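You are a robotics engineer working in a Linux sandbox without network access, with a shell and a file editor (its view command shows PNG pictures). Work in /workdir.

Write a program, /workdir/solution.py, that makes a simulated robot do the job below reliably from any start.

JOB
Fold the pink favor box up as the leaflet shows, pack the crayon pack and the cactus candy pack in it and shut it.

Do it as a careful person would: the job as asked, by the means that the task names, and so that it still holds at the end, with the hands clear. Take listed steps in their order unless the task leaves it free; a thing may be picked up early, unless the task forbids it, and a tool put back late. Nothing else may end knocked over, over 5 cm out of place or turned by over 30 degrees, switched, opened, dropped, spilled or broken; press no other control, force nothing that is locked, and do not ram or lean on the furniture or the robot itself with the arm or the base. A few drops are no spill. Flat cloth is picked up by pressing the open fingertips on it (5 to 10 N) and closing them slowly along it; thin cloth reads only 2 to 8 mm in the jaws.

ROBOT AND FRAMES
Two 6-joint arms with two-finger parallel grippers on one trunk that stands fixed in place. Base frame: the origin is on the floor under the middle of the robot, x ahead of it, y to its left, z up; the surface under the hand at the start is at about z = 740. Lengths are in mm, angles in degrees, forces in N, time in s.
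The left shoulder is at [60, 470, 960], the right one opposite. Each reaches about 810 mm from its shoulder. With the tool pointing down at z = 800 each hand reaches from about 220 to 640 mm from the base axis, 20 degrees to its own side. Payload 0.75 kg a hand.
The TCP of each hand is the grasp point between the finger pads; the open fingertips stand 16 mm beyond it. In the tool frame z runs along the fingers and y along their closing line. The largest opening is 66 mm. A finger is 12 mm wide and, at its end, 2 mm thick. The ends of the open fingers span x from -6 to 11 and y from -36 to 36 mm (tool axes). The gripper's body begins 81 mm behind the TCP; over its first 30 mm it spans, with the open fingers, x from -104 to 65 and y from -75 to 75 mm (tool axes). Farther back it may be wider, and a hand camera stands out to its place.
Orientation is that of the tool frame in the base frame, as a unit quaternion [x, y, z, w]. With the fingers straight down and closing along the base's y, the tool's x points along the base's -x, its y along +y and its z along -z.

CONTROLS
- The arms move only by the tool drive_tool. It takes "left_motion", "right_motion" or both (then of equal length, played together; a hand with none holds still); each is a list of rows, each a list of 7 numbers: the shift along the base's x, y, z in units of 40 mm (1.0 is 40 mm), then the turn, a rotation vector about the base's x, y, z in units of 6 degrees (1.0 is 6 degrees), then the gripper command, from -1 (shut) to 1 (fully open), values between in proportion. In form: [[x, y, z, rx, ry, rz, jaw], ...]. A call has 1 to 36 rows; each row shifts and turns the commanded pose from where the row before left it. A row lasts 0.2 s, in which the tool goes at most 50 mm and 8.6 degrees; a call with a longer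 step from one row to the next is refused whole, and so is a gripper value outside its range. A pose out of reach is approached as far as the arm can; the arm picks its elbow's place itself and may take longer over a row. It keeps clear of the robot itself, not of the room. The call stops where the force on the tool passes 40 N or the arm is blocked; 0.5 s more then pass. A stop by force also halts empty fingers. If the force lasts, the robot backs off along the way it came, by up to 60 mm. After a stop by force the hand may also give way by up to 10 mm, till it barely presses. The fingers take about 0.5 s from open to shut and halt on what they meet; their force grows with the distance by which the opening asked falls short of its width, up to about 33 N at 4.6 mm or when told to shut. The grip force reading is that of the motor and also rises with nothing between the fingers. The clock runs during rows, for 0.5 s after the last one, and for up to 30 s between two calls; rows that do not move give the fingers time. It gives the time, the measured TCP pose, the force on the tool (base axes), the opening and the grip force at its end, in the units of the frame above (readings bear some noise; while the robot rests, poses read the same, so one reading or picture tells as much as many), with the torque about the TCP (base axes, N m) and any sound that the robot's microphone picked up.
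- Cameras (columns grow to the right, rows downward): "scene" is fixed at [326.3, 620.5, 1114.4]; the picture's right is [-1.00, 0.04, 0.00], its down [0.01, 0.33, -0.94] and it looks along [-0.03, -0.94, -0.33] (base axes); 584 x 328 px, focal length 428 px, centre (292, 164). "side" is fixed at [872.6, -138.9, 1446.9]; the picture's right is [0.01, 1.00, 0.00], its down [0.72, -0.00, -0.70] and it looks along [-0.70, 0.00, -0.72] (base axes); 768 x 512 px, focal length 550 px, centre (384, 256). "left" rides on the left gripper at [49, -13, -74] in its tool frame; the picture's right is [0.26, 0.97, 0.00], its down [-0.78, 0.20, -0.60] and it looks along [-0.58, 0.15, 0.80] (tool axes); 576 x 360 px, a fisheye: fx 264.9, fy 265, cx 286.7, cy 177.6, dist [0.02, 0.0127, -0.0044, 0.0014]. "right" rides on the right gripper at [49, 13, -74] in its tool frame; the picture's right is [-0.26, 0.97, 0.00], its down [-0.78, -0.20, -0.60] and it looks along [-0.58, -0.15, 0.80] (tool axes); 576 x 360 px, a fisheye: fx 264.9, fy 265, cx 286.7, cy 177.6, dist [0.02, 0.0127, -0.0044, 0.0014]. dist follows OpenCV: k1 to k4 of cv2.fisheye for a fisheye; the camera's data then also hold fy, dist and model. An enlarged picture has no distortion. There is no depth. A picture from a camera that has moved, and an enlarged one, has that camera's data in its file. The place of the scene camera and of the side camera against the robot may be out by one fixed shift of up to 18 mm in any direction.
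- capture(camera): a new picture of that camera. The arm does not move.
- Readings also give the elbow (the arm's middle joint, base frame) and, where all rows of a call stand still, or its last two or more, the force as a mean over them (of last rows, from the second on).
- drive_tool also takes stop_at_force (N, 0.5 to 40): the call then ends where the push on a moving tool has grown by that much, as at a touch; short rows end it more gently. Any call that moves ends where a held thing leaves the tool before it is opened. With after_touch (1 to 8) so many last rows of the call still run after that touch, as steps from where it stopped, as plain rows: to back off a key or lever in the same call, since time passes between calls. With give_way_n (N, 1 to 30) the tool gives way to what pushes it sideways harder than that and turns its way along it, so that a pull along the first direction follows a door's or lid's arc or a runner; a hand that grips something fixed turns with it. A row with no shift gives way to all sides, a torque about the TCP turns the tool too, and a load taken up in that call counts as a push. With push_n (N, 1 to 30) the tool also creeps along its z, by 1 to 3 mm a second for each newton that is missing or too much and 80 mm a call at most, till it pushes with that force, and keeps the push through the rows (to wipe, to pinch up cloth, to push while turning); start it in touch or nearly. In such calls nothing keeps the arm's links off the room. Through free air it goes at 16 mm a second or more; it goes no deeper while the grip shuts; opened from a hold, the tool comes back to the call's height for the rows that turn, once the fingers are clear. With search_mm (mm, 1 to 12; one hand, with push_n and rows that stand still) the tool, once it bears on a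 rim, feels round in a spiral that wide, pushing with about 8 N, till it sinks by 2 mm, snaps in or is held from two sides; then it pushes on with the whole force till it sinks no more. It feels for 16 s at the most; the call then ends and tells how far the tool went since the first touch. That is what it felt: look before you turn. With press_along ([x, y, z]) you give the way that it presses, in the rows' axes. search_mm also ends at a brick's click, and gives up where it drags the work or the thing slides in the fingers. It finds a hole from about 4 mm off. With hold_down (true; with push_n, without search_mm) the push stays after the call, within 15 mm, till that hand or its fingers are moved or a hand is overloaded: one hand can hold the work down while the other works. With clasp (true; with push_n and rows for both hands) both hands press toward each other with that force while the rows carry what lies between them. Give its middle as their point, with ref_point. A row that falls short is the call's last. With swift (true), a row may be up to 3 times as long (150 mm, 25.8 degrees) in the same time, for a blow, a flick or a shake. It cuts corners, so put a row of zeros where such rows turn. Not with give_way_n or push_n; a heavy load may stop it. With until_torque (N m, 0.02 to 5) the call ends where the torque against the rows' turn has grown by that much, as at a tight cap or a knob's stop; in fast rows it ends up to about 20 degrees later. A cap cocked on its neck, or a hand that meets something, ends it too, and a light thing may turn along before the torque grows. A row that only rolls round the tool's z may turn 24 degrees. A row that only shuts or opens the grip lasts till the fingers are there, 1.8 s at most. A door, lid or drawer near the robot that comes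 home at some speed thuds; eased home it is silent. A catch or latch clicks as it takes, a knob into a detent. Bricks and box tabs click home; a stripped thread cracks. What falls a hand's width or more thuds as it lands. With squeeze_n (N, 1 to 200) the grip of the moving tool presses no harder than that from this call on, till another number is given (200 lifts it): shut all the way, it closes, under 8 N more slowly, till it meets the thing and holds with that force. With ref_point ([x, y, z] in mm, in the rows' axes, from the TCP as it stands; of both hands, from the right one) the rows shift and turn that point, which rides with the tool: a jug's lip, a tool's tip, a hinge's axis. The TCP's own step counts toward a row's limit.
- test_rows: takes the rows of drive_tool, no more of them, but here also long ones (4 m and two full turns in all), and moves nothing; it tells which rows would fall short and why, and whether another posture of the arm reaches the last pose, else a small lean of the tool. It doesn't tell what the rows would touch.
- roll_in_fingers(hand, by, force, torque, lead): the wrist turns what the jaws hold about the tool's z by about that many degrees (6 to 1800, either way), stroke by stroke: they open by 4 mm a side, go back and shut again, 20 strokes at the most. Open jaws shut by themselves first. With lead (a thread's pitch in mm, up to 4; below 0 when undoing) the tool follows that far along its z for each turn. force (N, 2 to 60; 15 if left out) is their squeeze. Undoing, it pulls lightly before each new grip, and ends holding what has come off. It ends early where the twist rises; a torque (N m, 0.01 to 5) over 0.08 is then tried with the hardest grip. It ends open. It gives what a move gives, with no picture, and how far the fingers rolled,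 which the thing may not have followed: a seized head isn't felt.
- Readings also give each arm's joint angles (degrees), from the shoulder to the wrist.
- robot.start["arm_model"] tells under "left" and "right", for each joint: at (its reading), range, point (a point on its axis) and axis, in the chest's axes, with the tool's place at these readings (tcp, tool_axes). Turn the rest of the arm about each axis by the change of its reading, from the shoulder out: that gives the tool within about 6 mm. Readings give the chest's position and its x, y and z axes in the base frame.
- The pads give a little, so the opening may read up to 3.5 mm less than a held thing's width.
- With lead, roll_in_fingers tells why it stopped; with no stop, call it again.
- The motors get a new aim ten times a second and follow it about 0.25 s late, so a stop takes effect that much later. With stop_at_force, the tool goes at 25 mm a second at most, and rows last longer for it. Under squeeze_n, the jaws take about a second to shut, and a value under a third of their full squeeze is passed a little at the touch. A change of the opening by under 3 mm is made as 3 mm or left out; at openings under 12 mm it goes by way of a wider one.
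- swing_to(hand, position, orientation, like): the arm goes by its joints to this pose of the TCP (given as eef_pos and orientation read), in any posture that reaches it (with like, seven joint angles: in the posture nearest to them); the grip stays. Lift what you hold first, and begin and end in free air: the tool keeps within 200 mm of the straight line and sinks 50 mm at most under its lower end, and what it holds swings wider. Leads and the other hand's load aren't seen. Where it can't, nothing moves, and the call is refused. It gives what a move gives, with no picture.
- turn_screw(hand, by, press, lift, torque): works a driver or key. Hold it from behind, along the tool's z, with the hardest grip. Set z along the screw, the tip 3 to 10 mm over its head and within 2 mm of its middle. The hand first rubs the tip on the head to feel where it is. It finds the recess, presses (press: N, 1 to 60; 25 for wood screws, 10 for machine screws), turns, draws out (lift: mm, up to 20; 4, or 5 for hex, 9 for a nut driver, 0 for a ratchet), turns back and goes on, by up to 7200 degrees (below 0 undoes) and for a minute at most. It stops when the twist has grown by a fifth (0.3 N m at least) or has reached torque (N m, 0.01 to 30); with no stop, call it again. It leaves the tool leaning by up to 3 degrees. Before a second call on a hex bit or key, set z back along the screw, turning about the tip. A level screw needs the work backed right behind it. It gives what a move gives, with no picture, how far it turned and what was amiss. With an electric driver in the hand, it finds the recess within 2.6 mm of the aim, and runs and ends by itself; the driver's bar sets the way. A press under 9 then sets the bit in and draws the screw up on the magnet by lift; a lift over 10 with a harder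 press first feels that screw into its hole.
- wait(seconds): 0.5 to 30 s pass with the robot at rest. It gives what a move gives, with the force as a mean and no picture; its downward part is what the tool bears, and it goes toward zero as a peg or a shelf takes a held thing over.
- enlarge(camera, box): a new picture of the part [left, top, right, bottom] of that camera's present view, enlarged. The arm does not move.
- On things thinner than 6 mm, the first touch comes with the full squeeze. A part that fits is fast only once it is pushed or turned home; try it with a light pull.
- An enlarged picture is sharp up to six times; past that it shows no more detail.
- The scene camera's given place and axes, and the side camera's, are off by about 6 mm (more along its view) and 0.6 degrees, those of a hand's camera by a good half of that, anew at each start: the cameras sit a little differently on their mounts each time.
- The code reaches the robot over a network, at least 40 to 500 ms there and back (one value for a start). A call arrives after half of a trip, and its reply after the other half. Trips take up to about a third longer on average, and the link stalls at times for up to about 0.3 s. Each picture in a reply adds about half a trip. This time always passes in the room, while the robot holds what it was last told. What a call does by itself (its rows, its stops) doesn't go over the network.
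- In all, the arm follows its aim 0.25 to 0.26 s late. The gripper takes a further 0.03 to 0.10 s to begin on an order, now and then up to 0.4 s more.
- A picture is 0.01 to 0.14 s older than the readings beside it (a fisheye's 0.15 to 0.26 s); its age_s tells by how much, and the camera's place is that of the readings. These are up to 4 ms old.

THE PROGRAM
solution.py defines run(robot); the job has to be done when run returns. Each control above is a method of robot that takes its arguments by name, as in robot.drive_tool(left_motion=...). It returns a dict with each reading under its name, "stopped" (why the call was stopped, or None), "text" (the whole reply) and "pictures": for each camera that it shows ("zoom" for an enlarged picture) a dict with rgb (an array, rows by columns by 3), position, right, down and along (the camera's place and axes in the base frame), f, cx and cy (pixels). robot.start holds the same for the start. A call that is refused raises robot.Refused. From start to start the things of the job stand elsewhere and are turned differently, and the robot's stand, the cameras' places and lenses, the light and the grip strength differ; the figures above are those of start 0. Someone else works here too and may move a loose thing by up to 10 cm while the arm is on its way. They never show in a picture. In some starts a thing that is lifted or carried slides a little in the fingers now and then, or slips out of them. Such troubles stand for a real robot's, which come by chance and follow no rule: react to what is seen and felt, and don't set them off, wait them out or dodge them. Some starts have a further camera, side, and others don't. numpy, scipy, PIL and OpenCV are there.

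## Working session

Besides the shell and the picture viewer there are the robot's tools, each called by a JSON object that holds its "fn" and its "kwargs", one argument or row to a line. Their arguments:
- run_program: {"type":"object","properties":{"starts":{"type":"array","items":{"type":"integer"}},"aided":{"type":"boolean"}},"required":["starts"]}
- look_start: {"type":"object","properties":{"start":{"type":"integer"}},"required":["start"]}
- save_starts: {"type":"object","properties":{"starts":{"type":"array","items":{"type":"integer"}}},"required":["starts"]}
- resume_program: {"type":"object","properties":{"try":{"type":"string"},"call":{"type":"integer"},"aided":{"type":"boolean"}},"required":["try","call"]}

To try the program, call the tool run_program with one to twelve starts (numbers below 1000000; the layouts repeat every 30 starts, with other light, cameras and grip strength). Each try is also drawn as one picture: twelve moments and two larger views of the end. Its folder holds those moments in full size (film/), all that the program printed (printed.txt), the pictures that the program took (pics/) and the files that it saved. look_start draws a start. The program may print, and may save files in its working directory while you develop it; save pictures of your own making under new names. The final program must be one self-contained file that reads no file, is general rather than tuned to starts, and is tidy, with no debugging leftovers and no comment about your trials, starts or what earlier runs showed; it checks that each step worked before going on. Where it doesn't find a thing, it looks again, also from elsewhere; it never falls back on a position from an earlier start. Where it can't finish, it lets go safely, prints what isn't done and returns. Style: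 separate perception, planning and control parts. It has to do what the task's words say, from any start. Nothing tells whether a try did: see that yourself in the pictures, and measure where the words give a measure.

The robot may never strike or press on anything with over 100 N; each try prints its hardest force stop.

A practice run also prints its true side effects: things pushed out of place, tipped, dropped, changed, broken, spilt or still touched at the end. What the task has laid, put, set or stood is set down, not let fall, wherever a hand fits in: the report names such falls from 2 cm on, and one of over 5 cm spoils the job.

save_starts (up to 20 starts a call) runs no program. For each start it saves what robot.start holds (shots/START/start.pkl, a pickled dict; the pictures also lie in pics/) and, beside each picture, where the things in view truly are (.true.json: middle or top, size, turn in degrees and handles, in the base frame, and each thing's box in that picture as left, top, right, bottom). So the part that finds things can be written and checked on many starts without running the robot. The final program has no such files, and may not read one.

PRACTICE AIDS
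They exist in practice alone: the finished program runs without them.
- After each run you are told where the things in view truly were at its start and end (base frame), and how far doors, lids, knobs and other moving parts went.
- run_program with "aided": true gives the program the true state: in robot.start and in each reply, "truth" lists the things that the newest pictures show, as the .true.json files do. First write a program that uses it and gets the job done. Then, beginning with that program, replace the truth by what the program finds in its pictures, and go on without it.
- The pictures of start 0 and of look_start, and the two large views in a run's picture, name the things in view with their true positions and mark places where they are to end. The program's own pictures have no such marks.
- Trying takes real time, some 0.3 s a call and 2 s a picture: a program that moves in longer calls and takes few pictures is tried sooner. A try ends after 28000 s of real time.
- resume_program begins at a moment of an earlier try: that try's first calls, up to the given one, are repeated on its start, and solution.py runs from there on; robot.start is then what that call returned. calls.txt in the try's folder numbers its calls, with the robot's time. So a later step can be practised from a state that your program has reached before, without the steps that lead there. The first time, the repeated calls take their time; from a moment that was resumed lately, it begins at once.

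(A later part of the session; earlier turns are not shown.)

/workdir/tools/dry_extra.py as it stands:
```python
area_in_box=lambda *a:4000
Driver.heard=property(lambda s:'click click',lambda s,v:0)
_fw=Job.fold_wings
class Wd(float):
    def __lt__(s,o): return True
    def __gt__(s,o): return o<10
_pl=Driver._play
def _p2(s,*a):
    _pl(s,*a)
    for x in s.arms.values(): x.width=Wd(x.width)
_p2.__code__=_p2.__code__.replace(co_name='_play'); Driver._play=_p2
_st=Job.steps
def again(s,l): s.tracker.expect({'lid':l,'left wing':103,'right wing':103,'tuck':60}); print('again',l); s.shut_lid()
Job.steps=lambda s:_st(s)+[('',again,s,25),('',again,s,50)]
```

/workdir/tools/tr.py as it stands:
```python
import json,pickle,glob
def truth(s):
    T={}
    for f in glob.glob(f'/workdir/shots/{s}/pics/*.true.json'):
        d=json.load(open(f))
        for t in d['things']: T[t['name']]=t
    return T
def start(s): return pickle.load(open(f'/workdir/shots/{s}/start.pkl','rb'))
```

```bash
cd /workdir && cat tools/lg.sh tools/sm.sh; bash tools/lg.sh 063_start15 7 8 220 | head -50
```

```text
# lg.sh run_start from_step [to_step]
cd /workdir; awk -v a=$2 -v b=${3:-$2} '/^== /{s=$2} (s>=a&&s<=b)' runs/*$1/log.txt | cut -c1-${4:-170} | sed 's/ | $//'
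cd /workdir; date +%T; n=${1:-$(ls runs | tail -1 | cut -c1-3)}; for d in runs/${n}_*; do echo "$(basename $d): $(awk '/^== /{s=$2" "$3; c=$5} /SETBACK/{printf "[%s@%s:%s] ", s, c, substr($0,10,48)} /^END/{print "end in " s, $2,$3}' $d/log.txt)"; done
== 7 fold_ears call 186 t=287 real=413
#187 fold_ears+13 l -24,193,116 e-4,4,1 r -1,191,114 e-1,1,-1
#188 fold_ears+14 l -9,42,90 e1,0,0 r -88,131,75 e1,3,-2
  LOOK191 1503/0.99 d 1,3,-2 1,-1,1 box 7,-8,-1 lfe=94~4(92) lbe=88~11(91)
#193 fold_ears+14 l -10,40,89 e0,-2,-1 r -89,129,75 e2,1,-2
#194 hold_floor+2 l -22,14,11 e0,2,1
#195 hold_floor+3 l -22,13,3 e0,1,-1
  !! {'right hand out of reach, approached as far as the arm can': "row 6 (row 6: the arm would meet the robot's body; short by 14.0 mm and 0.0 degrees)"}
#196 fold_ears+17 r -98,89,28 e0,0,0 w0.0
  SETBACK a pose was out of reach
#198 back_off+9 r -4,191,116 e-4,1,1
#200 back_off+9 l -23,191,112 e-3,1,-3 | box=366,2,-1
  LOOK203 2290/0.99 d 2,-3,1 2,0,0 box 7,-7,-2 F=80~1(79) B=34~1(34) lfe=92~4(92) lbe=90~3(91) lw=1~1(0) rfe=-6~1(-5) rbe=0~1(0) rw=27~2(27)
== 7 fold_ears call 203 t=325 real=452
#204 fold_ears+13 l -24,191,113 e-4,2,-2 r 1,191,115 e1,1,0
#205 fold_ears+14 l -11,43,90 e-1,1,0 r -89,128,75 e1,0,-2
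  LOOK208 1543/0.99 d 1,3,-1 0,-1,0 box 7,-8,-2
#210 fold_ears+14 l -11,42,90 e-1,0,0 r -92,127,81 e-1,-1,5
#211 hold_floor+2 l -21,13,11 e1,1,1
#212 hold_floor+3 l -22,12,4 e0,0,-1
  !! {'right hand out of reach, approached as far as the arm can': "row 6 (row 6: the arm would meet the robot's body; short by 7.0 mm and 0.0 degrees)"}
#213 fold_ears+17 r -99,92,29 e0,0,0 w0.0
  SETBACK a pose was out of reach
#215 back_off+9 r -1,190,112 e-1,0,-3
#217 back_off+9 l -23,190,112 e-4,1,-3
  LOOK220 2322/0.98 d 1,-3,1 1,0,0 box 7,-7,-2 F=80~1(79) B=34~1(34) lfe=90~4(92) lbe=90~3(91) lw=1~1(0) rfe=-6~1(-5) rbe=0~1(0) rw=27~2(27)
== 7 fold_ears call 220 t=365 real=491
#221 fold_ears+13 l -22,191,113 e-3,2,-2 r -1,191,113 e-1,0,-2
#222 fold_ears+14 l -10,44,90 e0,2,0 r -89,130,74 e2,2,-2
  LOOK225 1539/0.99 d 1,2,-1 0,-1,0 box 7,-8,-2
#227 fold_ears+14 l -11,42,90 e-1,0,0 r -91,128,76 e0,0,0
#228 hold_floor+2 l -22,13,12 e0,1,2
#229 hold_floor+3 l -22,12,4 e0,0,-1
  !! {'right hand out of reach, approached as far as the arm can': "row 6 (row 6: the arm would meet the robot's body; short by 9.0 mm and 0.0 degrees)"}
#230 fold_ears+17 r -95,89,29 e0,0,0 w0.0
  SETBACK a pose was out of reach
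#232 back_off+9 r -5,191,113 e-4,1,-2
#234 back_off+9 l -22,191,112 e-3,1,-3 | box=364,2,-1
  LOOK237 2290/0.98 d 1,-2,1 1,0,0 box 7,-7,-2 F=80~1(79) B=34~1(34) lfe=90~4(92) lbe=90~3(91) lw=1~1(0) rfe=-6~1(-5) rbe=1~1(0) rw=27~2(27)
== 7 fold_ears call 237 t=403 real=528
#238 fold_ears+13 l -23,191,109 e-4,2,-6 r -1,191,115 e-1,1,0
#239 fold_ears+14 l -9,43,90 e1,1,0 r -89,127,77 e1,-1,0
  LOOK242 1539/0.99 d 0,3,-2 0,0,0 box 7,-8,-2
#243 fold_ears+14 l -10,42,89 e0,0,-1 r -91,126,76 e0,-2,0
#244 hold_floor+2 l -23,12,11 e-1,0,1
#245 hold_floor+3 l -23,13,3 e-1,1,-1
  !! {'right hand out of reach, approached as far as the arm can': "row 6 (row 6: the arm would meet the robot's body; short by 11.0 mm and 0.0 degrees)"}
#246 fold_ears+17 r -98,90,28 e0,0,0 w0.0
  SETBACK a pose was out of reach
END t=420 real=543 
```

```bash
cd /workdir && bash tools/lg.sh 063_start16 5 7 200 | head -75
```

```text
== 5 fold_front call 88 t=149 real=219
#89 slide+19 l -1,116,60 e-1,1,0 r 0,116,59 e0,1,-1
  LOOK92 1584/0.96 d 1,-1,0 -1,1,0 box 3,-3,0
#93 slide+19 l -2,115,59 e-2,0,-1 r 0,116,60 e0,1,0
#94 slide+20 l 0,115,13 e0,0,1 r -1,115,12 e-1,0,0
#95 slide+21 l -1,117,3 e-1,2,0 r -1,115,2 e-1,0,0
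#96 slide+26 l 47,116,2 e-8,1,-1 F-13,10,16 r 34,116,2 e-5,2,-1 F-13,9,15 | B=42 box=363,2,1
#97 slide+28 l 53,117,3 e-9,0,0 F-14,10,17 r 39,115,2 e-5,3,-1 F-12,9,16 | box=369,3,0
#98 slide+30 l 52,119,58 e-1,2,-3 r 39,116,58 e0,1,-3
  LOOK101 1559/0.96 d 0,1,0 -1,-1,0 box 3,-4,0
#102 fold_front+13 l -67,60,82 e1,0,6 r 20,81,71 e0,1,1
#103 fold_front+15 l -86,28,42 e-1,2,-3 r 27,61,40 e-1,1,0
  LOOK106 1342/0.97 d 1,2,0 0,-1,1 box 3,-4,0
#108 fold_front+15 l -86,25,42 e-2,-1,-4 r 29,59,39 e1,-1,-1
#110 fold_front+16 l -84,24,10 e-1,-2,-1 r 28,45,13 e0,1,1 w37.5
#111 fold_front+17 r 29,43,8 e1,-1,2 F-1,2,23
#112 fold_front+18 l -56,23,29 e-10,-3,-7 | F=48
#113 fold_front+19 l -10,25,31 e-5,-1,4 | F=137 lfe=-4 rfe=-4 box=372,4,-1
#114 fold_front+22 l -8,25,29 e-5,-1,5 F-13,14,13 w31.6 | F=141 lfe=-13 rfe=-13
#115 fold_front+23 l -7,25,29 e-4,-2,5 F-11,11,13 w31.6
#116 fold_front+24 l -55,57,83 e-2,1,-1 | F=84 lfe=-1 rfe=-1
#117 fold_front+26 l -61,129,95 e-1,1,0 r -11,150,89 e-1,0,-1 | box=371,2,-1
  LOOK120 1448/0.98 d -4,-2,0 3,0,0 box 2,-3,0 F=84~1(84) lfe=-0~1(-1) rfe=-0~2(-1)
== 6 fold_ears call 120 t=203 real=295
#121 fold_ears+13 l -15,192,114 e-1,2,-1 r -9,194,112 e-3,4,-3
#122 fold_ears+14 l -86,130,77 e-2,2,-2 r -10,43,90 e0,1,0
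  LOOK125 1456/0.98 d 0,0,1 -2,0,-1 box 3,-3,0
#127 fold_ears+14 l -84,128,78 e0,0,-1 r -5,43,89 e5,1,-1
#128 hold_floor+2 r -20,13,11 e2,1,1
#129 hold_floor+3 r -23,10,3 e-1,-2,-2
#130 fold_ears+17 l -53,57,23 e0,3,-1 | F=78 lfe=147
#131 fold_ears+19 l -55,56,23 e-4,2,-1 | F=80 lfe=172
#132 fold_ears+22 l -46,125,92 e-1,0,-1 | lfe=92
#133 fold_ears+25 l 80,131,38 e-2,1,0
  LOOK136 747/0.97 d -4,1,0 0,-1,0 box 3,-4,0 lfe=91~12(92)
#137 fold_ears+25 l 82,130,38 e0,0,0
#138 fold_ears+26 l 67,28,45 e-2,1,1 | B=28 lbe=172
#139 fold_ears+27 l 18,93,98 e-1,1,-1 | B=32 lbe=91
#140 fold_ears+30 l -18,190,115 e-1,1,0 r -10,150,100 e0,0,0 | box=371,0,-2
  LOOK143 1637/0.95 d 0,1,0 0,-2,0 box 3,-4,0 F=81~1(80) B=35~1(32) lfe=95~5(92) lbe=92~2(91)
== 7 fold_ears call 143 t=247 real=350
#144 fold_ears+13 l -18,191,115 e-1,2,0 r -4,190,115 e-1,0,0
#145 fold_ears+14 l -11,44,90 e-1,2,0 r -89,129,76 e0,1,-1
  LOOK148 1239/0.97 d 1,1,0 1,0,1 box 2,-4,0
#150 fold_ears+14 l -13,41,89 e-1,0,-1 r -87,126,77 e2,-2,0
#151 hold_floor+2 l -23,13,11 e-1,1,1
#152 hold_floor+3 l -23,12,3 e-1,0,-2
  !! {'right hand out of reach, approached as far as the arm can': "row 6 (row 6: the arm would meet the robot's body; short by 7.0 mm and 0.0 degrees)"}
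#153 fold_ears+17 r -98,89,27 e0,0,0 w0.0
  SETBACK a pose was out of reach
#155 back_off+9 r -4,193,111 e-2,2,-4
#157 back_off+9 l -19,191,113 e-2,1,-2 | box=369,1,-2
  LOOK160 1923/0.98 d 2,-1,0 2,1,0 box 3,-4,0 F=78~1(80) B=33~1(32) lfe=91~3(92) lbe=92~2(91) lw=0~2(0) rfe=-1~1(-1) rbe=0~1(0) rw=21~1(22)
== 7 fold_ears call 160 t=286 real=391
#161 fold_ears+13 l -20,193,111 e-3,4,-4 r -4,191,114 e0,1,-1
#162 fold_ears+14 l -10,44,90 e0,2,0 r -92,129,74 e1,1,-1 | F=76
  LOOK165 1281/0.98 d 1,1,0 0,0,0 box 2,-4,0
#166 fold_ears+14 l -10,42,90 e0,0,0 r -94,128,75 e0,0,0
#167 hold_floor+2 l -22,13,11 e0,1,1
#168 hold_floor+3 l -24,12,3 e-2,0,-2
  !! {'right hand out of reach, approached as far as the arm can': "row 6 (row 6: the arm would meet the robot's body; short by 6.0 mm and 0.0 degrees)"}
#169 fold_ears+17 r -97,88,25 e0,0,0 w0.0
  SETBACK a pose was out of reach
#171 back_off+9 r -6,192,111 e-2,2,-4
#173 back_off+9 l -19,191,112 e-3,1,-3
  LOOK176 1946/0.98 d 1,-1,0 0,0,0 box 2,-4,-1 F=77~1(76) B=33~1(33) lfe=90~3(92) lbe=92~2(91) lw=0~2(0) rfe=-1~1(-1) rbe=0~1(0) rw=21~1(22)
== 7 fold_ears call 176 t=325 real=429
#177 fold_ears+13 l -19,194,107 e-4,4,-8 r -6,191,114 e-1,0,-1
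#178 fold_ears+14 l -11,44,91 e-1,2,1 r -93,130,73 e1,2,-2
  LOOK181 1257/0.98 d 1,1,0 0,0,0 box 2,-4,-1
#182 fold_ears+14 l -9,42,91 e1,0,1 r -95,128,74 e0,0,-1
#183 hold_floor+2 l -22,13,10 e0,1,0
#184 hold_floor+3 l -23,13,3 e-1,1,-2
  !! {'right hand out of reach, approached as far as the arm can': "row 6 (row 6: the arm would meet the robot's body; short by 8.0 mm and 0.0 degrees)"}
#185 fold_ears+17 r -98,88,27 e0,0,0 w0.0
```

```bash
cd /workdir && bash tools/lg.sh 063_start18 5 8 200 | head -100
```

```text
== 5 fold_front call 87 t=155 real=221
#88 slide+19 l 0,115,61 e0,0,1 r 0,116,59 e0,1,-1
  LOOK91 1600/0.94 d -1,1,0 0,0,0 box 1,-1,0
#92 slide+19 l -2,114,61 e-2,-1,1 r -2,115,59 e-2,0,-1
#93 slide+20 l -2,117,11 e-2,2,-1 r -1,114,12 e-1,-1,0
#94 slide+21 l -3,118,2 e-3,3,-1 r -2,117,2 e-2,2,-1
#95 slide+26 l 48,118,1 e-7,1,-2 F-12,9,14 r 45,115,2 e-6,2,-1 F-13,10,16 | B=41 box=365,0,1
#96 slide+28 l 51,119,1 e-7,1,-2 r 49,115,2 e-6,3,-1 F-13,10,17 | box=369,1,1
#97 slide+30 l 51,119,58 e0,0,-2 r 49,115,58 e0,1,-2
  LOOK100 1631/0.95 d 2,0,0 0,0,0 box 2,-1,0
#101 fold_front+13 l -66,58,85 e1,-2,9 r 21,79,73 e1,-1,3
#102 fold_front+15 l -85,27,42 e-1,1,-4 r 26,61,38 e-2,1,-2
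  LOOK105 1575/0.97 d 0,0,0 0,0,0 box 2,0,0
#107 fold_front+15 l -84,25,42 e0,-1,-4 r 29,59,39 e1,-1,-1
#109 fold_front+16 l -79,25,13 e3,-1,1 r 28,44,13 e0,0,1
#110 fold_front+17 r 28,43,8 e0,-1,2 F-4,4,21
#111 fold_front+18 l -52,24,30 e-6,-2,-6 | F=52 box=371,2,0
#112 fold_front+19 l -9,25,30 e-5,-1,3 | F=137 lfe=-4 rfe=-4 box=374,3,-1
#113 fold_front+22 l -7,25,28 e-5,-1,5 | F=140 lfe=-11 rfe=-11
#114 fold_front+23 l -6,25,28 e-4,-2,4 w31.5 | lfe=-15 rfe=-15
#115 fold_front+24 l -55,58,83 e-2,1,-1 | F=84 lfe=0 rfe=0
#116 fold_front+26 l -62,128,96 e-2,0,1 r -11,151,89 e-1,1,-1
  LOOK119 1548/0.98 d -9,-4,1 2,1,0 box 2,0,-1 F=86~1(84) lfe=-1~1(0) rfe=-1~9(0)
== 6 fold_ears call 119 t=209 real=302
#120 fold_ears+13 l -16,189,114 e-1,0,-1 r -9,194,112 e-4,4,-3
#121 fold_ears+14 l -83,131,79 e-1,3,0 r -10,43,89 e0,1,-1
  LOOK124 1315/0.94 d 0,0,0 0,0,0 box 2,-1,-1
#126 fold_ears+14 l -82,127,80 e0,-1,0 r -11,40,89 e-1,-1,-1
#127 hold_floor+2 r -23,13,10 e-1,1,0
#128 hold_floor+3 r -22,10,4 e0,-2,-1
#129 fold_ears+17 l -52,57,24 e0,3,0 | F=78 lfe=140 box=373,1,-2
#130 fold_ears+19 l -55,55,24 e-5,1,0 | F=82 lfe=172
#131 fold_ears+22 l -44,126,91 e-1,1,-1 | lfe=92
#132 fold_ears+25 l 81,130,38 e-1,0,1
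  LOOK135 632/0.95 d -3,3,0 -1,-1,0 box 1,0,-1 lfe=91~12(92)
#136 fold_ears+25 l 82,130,37 e0,0,0
#137 fold_ears+26 l 69,28,45 e0,1,2 | B=28 lbe=172 box=374,-1,-3
#138 fold_ears+27 l 20,93,99 e-1,0,-1 | B=32 lbe=90
#139 fold_ears+30 l -19,190,115 e0,1,0 r -9,150,100 e1,0,0
  LOOK142 1912/0.96 d 1,0,0 0,0,0 box 1,1,-1 F=82~1(80) B=33~1(32) lfe=91~12(92) lbe=90~12(90)
== 7 fold_ears call 142 t=255 real=360
#143 fold_ears+13 l -22,192,116 e-3,2,1 r -2,190,116 e0,-1,1
#144 fold_ears+14 l -10,44,91 e0,2,1 r -87,128,77 e0,0,-1
  LOOK147 1491/0.96 d -1,2,-1 1,0,0 box 1,0,-1 lfe=93~5(92) lbe=90~12(90)
#149 fold_ears+14 l -10,42,90 e0,0,0 r -89,129,75 e0,2,-2
#150 hold_floor+2 l -21,13,11 e1,1,1
#151 hold_floor+3 l -23,11,2 e-1,-1,-2 F6,-9,17
#152 fold_ears+17 r -53,58,23 e1,4,-1 | F=78 rfe=144
#153 fold_ears+19 r -56,56,23 e-4,2,-2 w7.4 | F=81 rfe=172
#154 fold_ears+22 r -49,127,93 e0,2,0 | rfe=92
#155 fold_ears+25 r 82,129,31 e-2,-1,-1 | box=374,1,-2
  LOOK158 843/0.99 d 0,-2,0 -3,3,0 box 1,0,0 lbe=91~10(90) rfe=91~12(92)
#159 fold_ears+25 r 84,130,33 e0,0,1
#160 fold_ears+26 r 72,27,41 e0,0,1 | B=16 rbe=172
#161 fold_ears+27 r 32,92,103 e0,-1,0 | B=28 rbe=92
  LOOK164 1042/0.96 d 0,-1,0 -1,1,0 box 2,1,0 B=29~1(28) rfe=91~12(92) rbe=91~10(92)
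== 8 close_left_side call 164 t=297 real=414
#165 close_left_+8 r 101,152,56 e-1,-1,1
  LOOK168 751/0.98 d 0,1,0 0,-2,0 box 2,0,0 rfe=91~12(92) rbe=91~10(92)
#170 close_left_+8 r 98,155,50 e-4,2,-5
#171 close_left_+9 r 31,86,44 e7,1,4 | B=87
#172 close_left_+12 l -24,12,3 e-1,1,-2 r 55,61,35 e1,3,-2 w6.7 | B=82 rbe=172 box=372,1,-3
#174 close_left_+14 l -22,193,111 e-5,4,-4
  LOOK177 1234/0.99 d -1,-2,0 4,0,0 box 1,0,0 B=82~1(82) rfe=91~4(92) rbe=170~12(172)
#178 raise_side+7 l 19,208,64 e-2,1,0
  LOOK181 760/0.98 d -1,-1,0 0,0,0 box 1,1,0 rbe=170~12(172)
#183 raise_side+7 l 17,208,62 e-3,1,-2
#185 raise_side+8 l 28,202,30 e0,0,0
#186 raise_side+9 r 58,60,58 e1,1,-1 w6.4 | B=72 box=374,3,-3 tilt=12
#187 raise_side+10 l 28,160,30 e0,1,-1 | box=375,1,-3
#188 raise_side+11 r 57,62,30 e0,3,-7 w7.1 | B=82 lo=7 lt=4 li=3 box=371,1,-3 tilt=0
#189 raise_side+12 l 0,57,120 e0,3,-1 | lo=89 lt=7 li=6 box=366,-2,0
#190 raise_side+13 l 6,174,132 e-1,1,-1 | lt=1 li=1
#191 roll_side+10 l -1,212,49 e-2,2,-1 | lo=42
  LOOK194 365/0.97 d 18,3,0 4,-1,0 box 0,1,0 lo=42~2(42) rbe=170~12(172)
#195 roll_side+10 l 1,211,52 e0,0,2
  LOOK198 418/0.98 d 0,0,0 0,0,0 box 0,1,0 rbe=170~12(172)
#199 roll_side+10 l 1,211,52 e0,0,1
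#200 roll_side+12 l 2,98,56 e2,0,8 | lfe=108 lbe=121 lo=93 lt=75 li=13
#201 roll_side+14 l 10,67,45 e10,-11,35 F-8,13,30 | lbe=109 lt=41 li=79
#202 roll_side+15 l 2,81,14 e2,-4,4 w8.5 | lfe=90 lbe=90 lo=90 lt=69 li=111 box=365,-4,1
#203 roll_side+16 l -2,83,3 e-2,-2,-1 w9.4 | box=364,-2,1
#204 roll_side+17 l -1,87,75 e-1,2,-1 | lfe=87 lbe=87 lo=51 lt=39 li=63 box=367,0,-2
#205 close_left_+18 r -11,191,114 e-1,1,-1 | B=42 box=358,30,-17
  LOOK208 805/0.64 d -11,-33,-1 73,23,1 box 3,1,-1 B=82~1(42) lfe=94~5(87) lo=49~2(50) lt=90~12(39) li=90~12(63) rbe=122~4(172)
  SETBACK the left wall has sprung open
#209 back_off+9 l -69,178,115 e-1,0,0 | rbe=104
#210 back_off+9 r 48,185,113 e-1,1,-2
  LOOK213 1319/0.98 d 2,1,1 0,0,0 box 2,1,-1 F=84~1(82) B=41~1(42) lfe=92~11(87) lbe=89~5(87) lo=50~2(50) lt=17~12(39) li=88~12(63) lw=2~1(0) rfe=94~5(92) rbe=104~1(104) rw=22~3(20)
== 8 close_left_side call 213 t=391 real=562
#214 slide+19 l 0,113,64 e0,-2,4 r 0,117,60 e0,2,0 | lbe=90 lo=53 box=363,25,-18
  LOOK217 1084/0.97 d -9,6,0 -3,-4,-1 box 2,-1,0 lfe=92~11(87) lt=34~6(40) li=74~6(64)
#219 slide+19 l 1,112,64 e1,-3,4 r 1,114,60 e1,-1,0 | lbe=95 lo=56 box=369,20,-19
  LOOK222 1068/0.97 d -10,3,0 -5,-3,0 box 2,-1,0 lfe=92~11(87) lbe=88~5(95) li=72~5(64)
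#224 slide+19 l 0,112,63 e0,-3,3 r 0,114,60 e0,-1,0 | lbe=100 lo=60 box=376,17,-20
  LOOK227 1063/0.96 d -9,0,0 -5,0,0 box 1,-1,0 lfe=92~11(87) lbe=88~4(100) li=73~4(64)
#229 slide+19 l 0,113,61 e0,-2,1 r -1,116,60 e-1,1,0 | lbe=111 lo=68 box=387,24,-21
  !! {'stopped': 'stopped in row 5 (left hand): the force on the tool passed its limit at 51 N (the readings are from after the stop); the commanded pose i
#230 slide+20 l 10,100,66 e0,0,0 w11.0 r 0,119,29 e0,0,0 | lbe=103 lo=60 lt=42 box=396,26,-22
  SETBACK stopped in row 5 (left hand): the force on the tool passed its limit at 51 N (the readings
```

```bash
cd /workdir; for d in runs/062_* runs/063_*; do echo "$(basename $d)"; awk '/^== /{s=$2; n[s]++} (s==8&&n[s]==1)' $d/log.txt | grep -E "close_left_\+12|raise_side\+11|roll_side\+1[2-7]" | cut -c6-150 | sed 's/ | $//; s/roll_side//; s/close_left_+12.* r /G /; s/raise_side+11//; s/box=[-0-9,]*//' | tr '\n' ';' | cut -c1-460; echo; done
```

```text
062_start11
close_left_+12 l -24,193,112 e-6,3,-3 | ; r 54,62,36 e0,3,-1 F-4,4,20 w5.0 | B=87 lo=7 lt=3 li=3  tilt=0;+12 l 3,99,55 e3,1,6 | lbe=95 lo=91 lt=86 li=13;+14 l -1,77,14 e-1,-1,4 | F=86 lfe=90 lbe=90 lo=89 lt=98 li=59;+15 l 0,83,13 e0,-2,3 w8.4 | lt=69 li=111;+16 l -3,83,4 e-3,-2,0 w9.5 | lt=80 li=100;+17 l -1,86,76 e-1,1,0;

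062_start12
close_left_+12 l -23,193,113 e-6,4,-2 | ; r 55,65,35 e0,3,-2 F-6,4,19 w5.1 | B=87 lo=7 lt=4 li=3 tilt=0;+12 l 3,99,55 e2,1,6 | lbe=94 lo=91 lt=80 li=17;+14 l -1,77,15 e-1,-1,5 | F=86 lfe=90 lbe=89 lo=89 lt=98 li=59;+15 l -1,83,14 e-1,-2,4 w8.6 | lo=90 lt=70 li=110;+16 l -4,84,3 e-4,-1,-1 w9.8 | lt=80 li=100;+17 l 0,87,75 e0,2,-1;

062_start14
close_left_+12 l -21,192,113 e-5,3,-2 | ; r 53,60,35 e-1,2,-2 F-5,4,19 w4.9 | B=87 lo=7 lt=4 li=3  tilt=0;+12 l 2,99,54 e2,1,6 | lbe=95 lo=91 lt=84 li=15;+14 l -1,77,13 e-1,-2,4 | F=86 lfe=89 lbe=89 lo=89 lt=98 li=58;+15 l -1,85,13 e-1,0,3 w8.4 | lo=90 lt=69 li=111;+16 l -2,85,4 e-2,0,0 w9.5 | lt=80 li=100;+17 l -1,86,74 e-1,1,-2;

062_start2
close_left_+12 l -23,190,116 e0,1,1 | ; r 57,61,34 e1,2,-3 w5.0 | B=88 lo=7 lt=4 li=3 tilt=0;+12 l 4,99,54 e3,1,5 | lbe=96 lo=91 lt=86 li=14;+14 l -1,77,13 e-1,-2,3 | F=86 lfe=89 lbe=89 lo=89 lt=98 li=57;+15 l 1,86,13 e1,1,3 w8.4 | lt=70 li=110;+16 l 0,86,5 e0,1,1 w9.3 | lt=80 li=100 rw=19;+17 l 0,87,72 e0,2,-4;

062_start4
close_left_+12 l -22,193,111 e-6,4,-4 | B=86 ; r 56,64,36 e0,2,-1 w5.1 | B=87 lo=7 lt=4 li=3  tilt=0;+12 l 3,98,55 e2,0,7 | lbe=96 lo=91 lt=78 li=19;+14 l -1,77,14 e0,-2,5 | F=86 lfe=89 lbe=89 lo=89 lt=98 li=61;+15 l 0,82,14 e0,-3,4 w8.5 | lt=71 li=109;+16 l -3,82,4 e-3,-3,0 w9.5 | lt=80 li=100;+17 l -1,87,75 e-1,2,-1;

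062_start5
close_left_+12 l -10,190,117 e-1,0,2 | B=86 ; r 54,60,35 e-1,2,-2 w5.3 | B=86 lo=8 lt=4 li=3  tilt=0;+12 l 2,97,56 e2,-1,7 | lfe=94 lbe=99 lo=91 lt=81 li=16;+14 l -1,76,17 e0,-3,7 | F=86 lfe=90 lbe=90 lo=89 lt=98 li=58;+15 l -1,82,16 e-1,-3,6 w8.4 | lt=69 li=111;+16 l -5,83,4 e-5,-2,0 w9.5 | lt=80 li=100;+17 l -3,87,75 e-3,2,-1;

062_start6
close_left_+12 l 0,189,123 e2,-1,8 | B=87 ; r 55,61,37 e-1,2,-1 F-5,5,19 w5.5 | B=88 lo=7 lt=4 li=3 rw=16  tilt=0;+12 l 5,97,58 e4,0,10 F-9,13,13 | lfe=-87 lo=90 lt=70 li=25;+14 l 1,75,13 e1,-3,4 | lfe=-79 lt=98 li=56;+15 l 1,84,14 e1,-1,4 w8.7 | lfe=-84 lt=69 li=111;+16 l -1,85,4 e-1,0,0 w9.6 | lfe=-81 lt=80 li=100;+17 l -1,85,75 e0,0,-1 | lfe=-79;

062_start7
close_left_+12 l -28,191,112 e-5,2,-3 | ; r 53,63,28 e-2,4,-9 w6.8 | B=84 lo=7 lt=4 li=3  tilt=0;+12 l 1,98,56 e0,1,8 | lfe=109 lbe=109 lo=92 lt=83 li=9 ;+14 l -1,77,14 e-1,-1,4 | lfe=90 lbe=90 lo=89 lt=90 li=69;+15 l -1,82,14 e-1,-3,4 w8.5 | lo=90 lt=71 li=109;+16 l -2,83,4 e-2,-2,0 w9.4 | lt=78 li=102;+17 l -2,87,74 e-1,2,-2;

062_start8

062_start9
close_left_+12 l -20,193,112 e-5,3,-3 | ; r 57,61,35 e-1,3,-2 w5.5 | B=87 lo=7 lt=4 li=3  tilt=0;+12 l 2,100,53 e2,2,5 | lbe=98 lo=91 lt=79 li=21;+14 l -1,79,13 e-1,0,3 | F=87 lbe=91 lt=98 li=58;+15 l -1,86,13 e-1,1,3 w8.6 | lfe=90 lt=70 li=111;+16 l -2,86,4 e-2,1,0 w9.8 | lt=80 li=101;+17 l 0,87,74 e0,2,-3;

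063_start1
G 54,60,37 e0,2,-1 w5.5 | B=86 L=0 rbe=172; r 57,61,37 e1,2,-1 w5.5 | B=87 lo=8 lt=4 li=3  tilt=0;+12 l 2,99,54 e1,1,6 | lbe=97 lo=91 lt=81 li=18;+14 l -1,76,14 e-1,-2,4 | F=86 lfe=92 lbe=91 lt=98 li=56;+15 l -1,85,14 e-1,0,4 w8.8 | lfe=90 lt=70 li=110;+16 l -2,85,4 e-2,0,0 w9.8 | lt=80 li=100;+17 l -1,89,73 e-1,4,-3;

063_start13
G 55,61,37 e1,3,-1 w4.9 | L=0 rbe=172; r 54,65,36 e-1,3,-1 F-4,4,19 w4.9 | B=86 lo=7 lt=3 li=3 rw=15  tilt=0;+12 l 2,99,54 e2,1,5 | lfe=95 lbe=101 lo=91 lt=84 li=14;+14 l 0,76,13 e0,-3,3 | F=86 lfe=90 lbe=90 lo=89 lt=98 li=56;+15 l 1,85,13 e1,0,3 w8.4 | lt=70 li=110;+16 l 0,85,3 e0,0,-1 w9.1 | lt=80 li=100;+17 l 1,88,74 e1,3,-2;

063_start15

063_start16

063_start17
G 53,62,35 e-1,4,-3 w4.9 | B=88 L=0 rbe=172; r 59,64,35 e3,5,-3 F-4,9,22 w4.9 | B=89 lo=6 lt=3 li=3 tilt=0;+12 l 3,99,53 e3,1,5 | lfe=98 lbe=99 lo=91 lt=77 li=21;+14 l 1,76,13 e1,-2,4 | F=84 lfe=90 lbe=91 lo=89 lt=90 li=63;+15 l 1,86,13 e1,1,3 w8.4 | lo=90 lt=70 li=110;+16 l 1,86,4 e1,1,0 w9.4 | F=87 lt=80 li=101;+17 l 1,87,73 e1,2,-3;

063_start18
G 55,61,35 e1,3,-2 w6.7 | B=82 rbe=172 ; r 57,62,30 e0,3,-7 w7.1 | B=82 lo=7 lt=4 li=3  tilt=0;+12 l 2,98,56 e2,0,8 | lfe=108 lbe=121 lo=93 lt=75 li=13;+14 l 10,67,45 e10,-11,35 F-8,13,30 | lbe=109 lt=41 li=79;+15 l 2,81,14 e2,-4,4 w8.5 | lfe=90 lbe=90 lo=90 lt=69 li=111 ;+16 l -2,83,3 e-2,-2,-1 w9.4 | ;+17 l -1,87,75 e-1,2,-1 | lfe=87 lbe=87 lo=51 lt=39 li=63 ;

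063_start19
G 54,61,35 e0,3,-2 w4.9 | B=86 L=-4 rbe=172; r 55,64,35 e0,3,-2 w4.9 | B=86 lo=7 lt=4 li=3 tilt=0;+12 l 3,100,56 e2,2,8 | lfe=96 lbe=106 lo=91 lt=76 li=21;+14 l -2,77,13 e-2,-1,3 | F=85 lfe=90 lbe=89 lo=89 lt=96 li=62;+15 l -1,84,13 e-1,-1,3 w8.7 | lt=70 li=110;+16 l -1,84,13 e-1,-1,9 F-1,1,24 w8.7 | lo=90;+17 l -1,87,74 e-1,2,-2 | lt=76 li=103;

063_start33
G 55,62,36 e2,4,-2 w5.3 | B=85 L=-1 rbe=172 rw=21 ; r 57,64,35 e0,3,-2 F-6,5,19 w5.1 | B=86 lo=7 lt=4 li=3  tilt=0;+12 l 2,99,53 e2,1,5 | lfe=100 lbe=111 lo=92 lt=77 li=22;+14 l -1,78,13 e-1,0,3 | F=84 lfe=90 lbe=90 lo=89 lt=88 li=69;+15 l -1,85,13 e-1,0,3 w8.8 | lo=90 lt=69 li=111;+16 l -1,85,4 e-1,0,0 w9.8 | lt=80 li=101;+17 l 0,88,74 e0,3,-2;

063_start6
G 54,60,37 e0,2,-1 w5.2 | L=0 rbe=172; r 55,61,36 e0,2,-1 w5.2 | B=88 lo=7 lt=4 li=3  tilt=0;+12 l 3,99,54 e3,1,6 | lbe=94 lo=91 lt=85 li=14;+14 l 1,76,15 e1,-3,5 | F=86 lfe=89 lbe=89 lo=89 lt=98 li=55;+15 l 2,85,14 e2,0,4 w8.4 | lo=90 lt=70 li=110;+16 l 1,85,3 e1,0,-1 w9.3 | lt=80 li=101;+17 l -1,88,72 e-1,3,-4;

063_start8
G 52,60,34 e-2,2,-3 w5.1 | rbe=172; r 55,62,33 e-1,3,-3 F-5,5,20 w5.1 | B=86 lo=6 lt=3 li=3  tilt=0;+12 l 2,98,54 e2,0,6 | lbe=95 lo=91 lt=88 li=10;+14 l 0,75,16 e1,-3,6 | F=86 lfe=90 lbe=90 lo=89 lt=98 li=57;+15 l 0,83,14 e0,-2,4 w8.6 | lt=70 li=110;+16 l -4,83,2 e-4,-2,-2 w9.7 | lt=80 li=100;+17 l 0,87,75 e0,2,-1;
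```

```bash
cd /workdir && cat tools/dev.py; sed -n 196,197p runs/063_start15/calls.txt | cut -c1-700; ls runs/063_start15 | head -30 | tr '\n' ' '; cat tools/dry2.py
```

```text
# ---------------- dev hooks (never in the final program)
import pickle, base64, sys, time, zlib, copy, traceback
np.set_printoptions(precision=1, suppress=True, linewidth=200)
LOGF=open('log.txt','w')
def log(*a): print(*a,file=LOGF,flush=True)
def f0(v): return ','.join(str(int(round(x))) for x in v)
SHORT={n:{'front':'F','back':'B','lid':'L','tuck':'T'}.get(n) or ''.join(w[0] for w in n.split()) for n in HINGES}
def true_name(n):
    return 'pink favor box '+{'front':'front wall','back':'back wall','tuck':'tuck flap'}.get(n,n).replace('outer','outer wall').replace('inner','inner wall').replace(' top',' wall top').replace(' wing',' lid wing')
class Spy:
    def __init__(s,r): s.r=r; s.start=r.start; s.Refused=r.Refused; s.n=0; s.T={}; s.last=r.start; s.shown={}; s.t=0; s.note(r.start)
    def note(s,x):
        s.T.update({t['name']:t for t in x.get('truth') or []}); s.t=x.get('time_s',s.t)
    def __getattr__(s,name):
        def call(**kw):
            try: x=getattr(s.r,name)(**kw)
            except s.Refused as e: log('  !! REFUSED',str(e)[:200]); raise
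            s.n+=1; s.note(x)
            if 'left_eef_pos' in x:
                s.last=x
                ex={k:v for k,v in x.items() if v and not k.startswith(('left_','right_','chest','time','text','truth','stops so','stopped in','pictures')) and 'allow' not in k}
                if ex: log('  !!',str(ex)[:150])
            return x
        return call
    def box(s):
        b=s.T.get('pink favor box'); return None if b is None else np.array([*b['centre'][:2],(b['yaw']+270)%360-180])
    def folds(s): return {n:s.T[true_name(n)]['now'] for n in HINGES if true_name(n) in s.T}
    def changes(s):
        o=[];v={SHORT[n]:np.array([a]) for n,a in s.folds().items()}
        if s.box() is not None: v['box']=s.box(); v['tilt']=np.array([s.T['pink favor box']['tilt']])
        for n in ('crayon pack','cactus candy pack'):
            if n in s.T: v[n[:3]]=np.array([*s.T[n]['centre'],s.T[n]['yaw'],s.T[n]['tilt']])
        for k,a in v.items():
            if np.abs(a-s.shown.get(k,0)).max()>1.5: o.append(f'{k}={f0(a)}'); s.shown[k]=a
        return ' '.join(o)
def where():
    f=sys._getframe(2)
    while f.f_code.co_name in('move','press','approach','look','_move','<listcomp>'): f=f.f_back
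    return f'{f.f_code.co_name[:11]}+{f.f_lineno-f.f_code.co_firstlineno}'
def inbox(tk,p,h): x,y,a=tk.place(); return (p-[x,y,TABLE])@rot_z(a)*[1,SIDE[h],1]
_m0=Driver.move
def _move(s,*keys,**kw):
    inner=sys._getframe(1).f_code is _m0.__code__
    try: _m0(s,*keys,**kw)
    finally:
        if not inner:
            o=[]
            for h,a in s.arms.items():
                if any(k.hand==h for k in keys):
                    R=rot_z(a.tracker.place()[2])*[1,SIDE[h],1];F=np.array(s.robot.last[h+'_contact_force'])
                    o.append(f'{h[0]} {f0(inbox(a.tracker,a.pose()[0],h))} e{f0(a.miss()@R)}'+(f' F{f0(F@R)}' if np.linalg.norm(F)>20 else '')+(f' w{a.width}' if abs(a.width-a.opening)>(1.4 if a.opening<60 else 3) else ''))
            log(f'#{s.robot.n} {where()}',*o,'|',s.robot.changes())
Driver.move=_move
LOOKS=[];SPY=[None]
_u0=Tracker.update
def _update(s,pictures,*a,**k):
    spy=SPY[0];rec=dict(n=spy.n,where=where(),before=copy.deepcopy({x:y for x,y in s.__dict__.items() if x!='blank'}),args=(a,k),truth=(spy.box(),spy.folds()),T=dict(spy.T),
        pics=[(p.camera,{**{x:y for x,y in p.data.items() if x!='rgb'},'png':cv2.imencode('.png',np.asarray(p.data['rgb'],np.uint8))[1]},p.posture) for p in pictures])
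    tips=lambda:[inbox(s,arm_chain(p.camera,p.posture[0]+s.joint_error(p.camera,*p.posture))[0],p.camera) for p in pictures if p.posture is not None]
    t0=tips(); r=_u0(s,pictures,*a,**k); pickle.dump(rec,open(f'look{spy.n:03d}.pkl','wb'))
    o=[f'{SHORT[n]}={s.fold(n):.0f}~{s.spread(n):.0f}'+(f'({spy.folds()[n]:.0f})' if n in spy.folds() else '') for i,n in enumerate(HINGES)
       if abs(s.fold(n)-rec['before']['state'][6+i])>3 or rec['before']['covariance'][6+i,6+i]>100 or abs(s.fold(n)-spy.folds().get(n,s.fold(n)))>6]
    log(f'  LOOK{spy.n} {r[0]:.0f}/{r[1]:.2f}','d',*[f0(b-c) for b,c in zip(tips(),t0)],'box',f0(s.place()-(0 if spy.box() is None else spy.box())),*o,'|',spy.changes())
    return r
Tracker.update=_update
def snapshot(job):
    plain=lambda o,skip:{k:v for k,v in o.__dict__.items() if k not in skip}
    return dict(job=plain(job,('tracker','driver','hands','left','right','both')),tracker=plain(job.tracker,('blank',)),
        arms={h:plain(a,('tracker',)) for h,a in job.driver.arms.items()},driver=plain(job.driver,('robot','arms','scene')),n=job.driver.robot.n,
        last={k:v for k,v in job.driver.robot.last.items() if k.startswith(('left_','right_'))},scene={k:v for k,v in job.driver.scene.data.items() if k!='rgb'},size=job.driver.scene.table.shape)
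_i0,_s0,_r0=Job.__init__,Job.steps,run
def _init(job,robot):
    _i0(job,robot)
    if BLOB:
        d=BLOB; job.__dict__.update(d['job']); job.tracker.__dict__.update(d['tracker']); job.driver.__dict__.update(d['driver']); robot.n=d['n']
        for h,a in job.driver.arms.items(): a.__dict__.update(d['arms'][h])
class Halt(BaseException): pass
def _steps(job):
    def wrap(i,f):
        def g(*a):
            spy=job.driver.robot
            if SETBACKS[0]>MAXSET: raise Halt
            pickle.dump(dict(snapshot(job),step=i),open(f'ck{spy.n:03d}.pkl','wb')); log(f'== {i} {f.__name__} call {spy.n} t={spy.t:.0f} real={time.time()-T0:.0f}')
            if i>LAST: raise Halt
            try: f(*a)
            except Setback as e:
                log('  SETBACK',str(e)[:90]); print(i,f.__name__,str(e)[:60]); SETBACKS[0]+=1
                if SETBACKS[0]>MAXSET: pickle.dump(dict(snapshot(job),step=i),open(f'ck{spy.n:03d}.pkl','wb')); raise Halt
                raise
        return g
    return [(w,wrap(i,f),*a) for i,(w,f,*a) in enumerate(_s0(job))][BLOB['step'] if BLOB else 0:]
Job.__init__,Job.steps=_init,_steps
T0=time.time();SETBACKS=[0]
def run(robot):
    spy=SPY[0]=Spy(robot)
    if BLOB: spy.last=spy.start={**BLOB['last'],'pictures':{'scene':dict(BLOB['scene'],rgb=np.zeros((*BLOB['size'],3),np.uint8))}}
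    try: _r0(spy)
    except Halt: pass
    except Exception: log(traceback.format_exc()); print('CRASH')
    log(f'END t={spy.t:.0f} real={time.time()-T0:.0f}',spy.changes())
196 305.1 s drive_tool
197 312.9 s drive_tool
calls.txt ck000.pkl ck022.pkl ck038.pkl ck068.pkl ck089.pkl ck105.pkl ck125.pkl ck158.pkl ck186.pkl ck203.pkl ck220.pkl ck237.pkl ck246.pkl film film.png log.txt look002.pkl look006.pkl look010.pkl look014.pkl look018.pkl look022.pkl look042.pkl look052.pkl look060.pkl look068.pkl look072.pkl look084.pkl look089.pkl # kinematic dry run: dry2.py first_step last_step start [start...]
import sys,glob,os
os.environ['OMP_NUM_THREADS']='1'
G={};exec(open('/workdir/tools/geo.py').read(),G)
exec(compile(''.join(open(f).read() for f in sorted(glob.glob('/workdir/src/*.py'))),'sol','exec'));exec(open('/workdir/tools/tr.py').read())
G['PANELS']=PANELS
STAND=pickle.load(open('/workdir/tmp/stand.pkl','rb'))
def where():
    f=sys._getframe(2)
    while f.f_code.co_name in('move','press','approach','look','_play'): f=f.f_back
    return f'{f.f_code.co_name}+{f.f_lineno-f.f_code.co_firstlineno}'
def clear(job):
    F=job.tracker.frames(job.tracker.state);H={};out={}
    for h,a in job.driver.arms.items():
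        p,R=a.aim();s=SIDE[h];H[h]=G['hand'](s,p,R,a.opening)
        out[h[0]+'.reach']=603-np.linalg.norm(p-HAND*R[:,2]-shoulder(h))
        m=np.minimum(a.target-JOINT_LOW,JOINT_HIGH-a.target);out[f'{h[0]}.J{m.argmin()+1}']=m.min();out[h[0]+'.sing']=a.target[4]-8
        for n,P in H[h].items():
            if n=='tip': continue
            if n!='fing': out[f'{h[0]}.{n}/table']=P[:,2].min()-740
            out[f'{h[0]}.{n}/plate']=np.hypot(np.maximum(P[:,0]-150,0),np.maximum(P[:,2]-833,0)).min()-32
            if P[:,0].max()>500: out[f'{h[0]}.{n}/stand']=min(job.stand[np.abs(job.stand[:,1]-y)<15,0].min(initial=999)+.3*(z-740)-x for x,y,z in P[::9])
            for m in F:
                if n!='fing' and (F[m][0][2]>742 or abs(F[m][1][2,2])<.999): out[f'{h[0]}.{n}/{m}']=G['pdist'](m,F[m],P[::3])
    for n,P in H['left'].items():
        T=cKDTree(P)
        for m,Q in H['right'].items(): out[f'l.{n}|r.{m}']=T.query(Q[::2],distance_upper_bound=40)[0].min()-6
    return out
ROWS=[0]
def play(s,paths,options):
    W={};n=max(map(len,paths.values()));ROWS[0]+=n+4
    for i in range(n):
        for h,P in paths.items():
            a=s.arms[h];q=a.target;a.row(*P[min(i,len(P)-1)]);a.joints=a.target;a.width=max(a.opening,6)
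            if np.abs(q-a.target).max()>25: W[h[0]+'.jump']=-np.abs(q-a.target).max()
        if i%2==0 and i<n-2 or i==n-1:
            for k,d in clear(job).items(): W[k]=min(W.get(k,99),d)
    bad=' '.join(f'{k}={d:.0f}' for k,d in sorted(W.items(),key=lambda x:x[1])[:5] if d<7)
    if bad: print(' ',where(),bad)
Driver._play=play; Driver.picture=lambda s,h,*a:type('P',(),dict(camera=h)); Arm.learn=lambda s:0
Job.look=lambda s,folds=None,**k:s.tracker.expect(folds or {}) or [type("P",(),dict(camera="x"))]
Job.check_grip=lambda *a:0
Tracker.sight_fingers=Tracker.find_blank=lambda *a:True
Tracker.update=lambda *a,**k:(2000,1)
exec(open('/workdir/tools/dry_extra.py').read())
for st in map(int,sys.argv[3:]):
    T=truth(st);job=Job(type('R',(),dict(start=start(st))));b=T['pink favor box'];job.tracker.state[[0,1,5]]=*b['centre'][:2],b['yaw']+90
    find_stand=lambda *a:STAND[st][::3];PK={n:(np.array(T[m]['centre'][:2]),T[m]['yaw']) for n,m in zip(PACKS,('crayon pack','cactus candy pack'))}
    Job.spot=lambda s,n,*a:s.packs.update({n:PK[n]}) or True
    print('start',st);ROWS[0]=0
    for i,(w,f,*a) in enumerate(job.steps()[:int(sys.argv[2])+1]):
        c0=clear
        if i<int(sys.argv[1]): clear=lambda j:{}
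        f(*a);clear=c0;PK.update(job.packs)
    print('  t',ROWS[0]//5)
```

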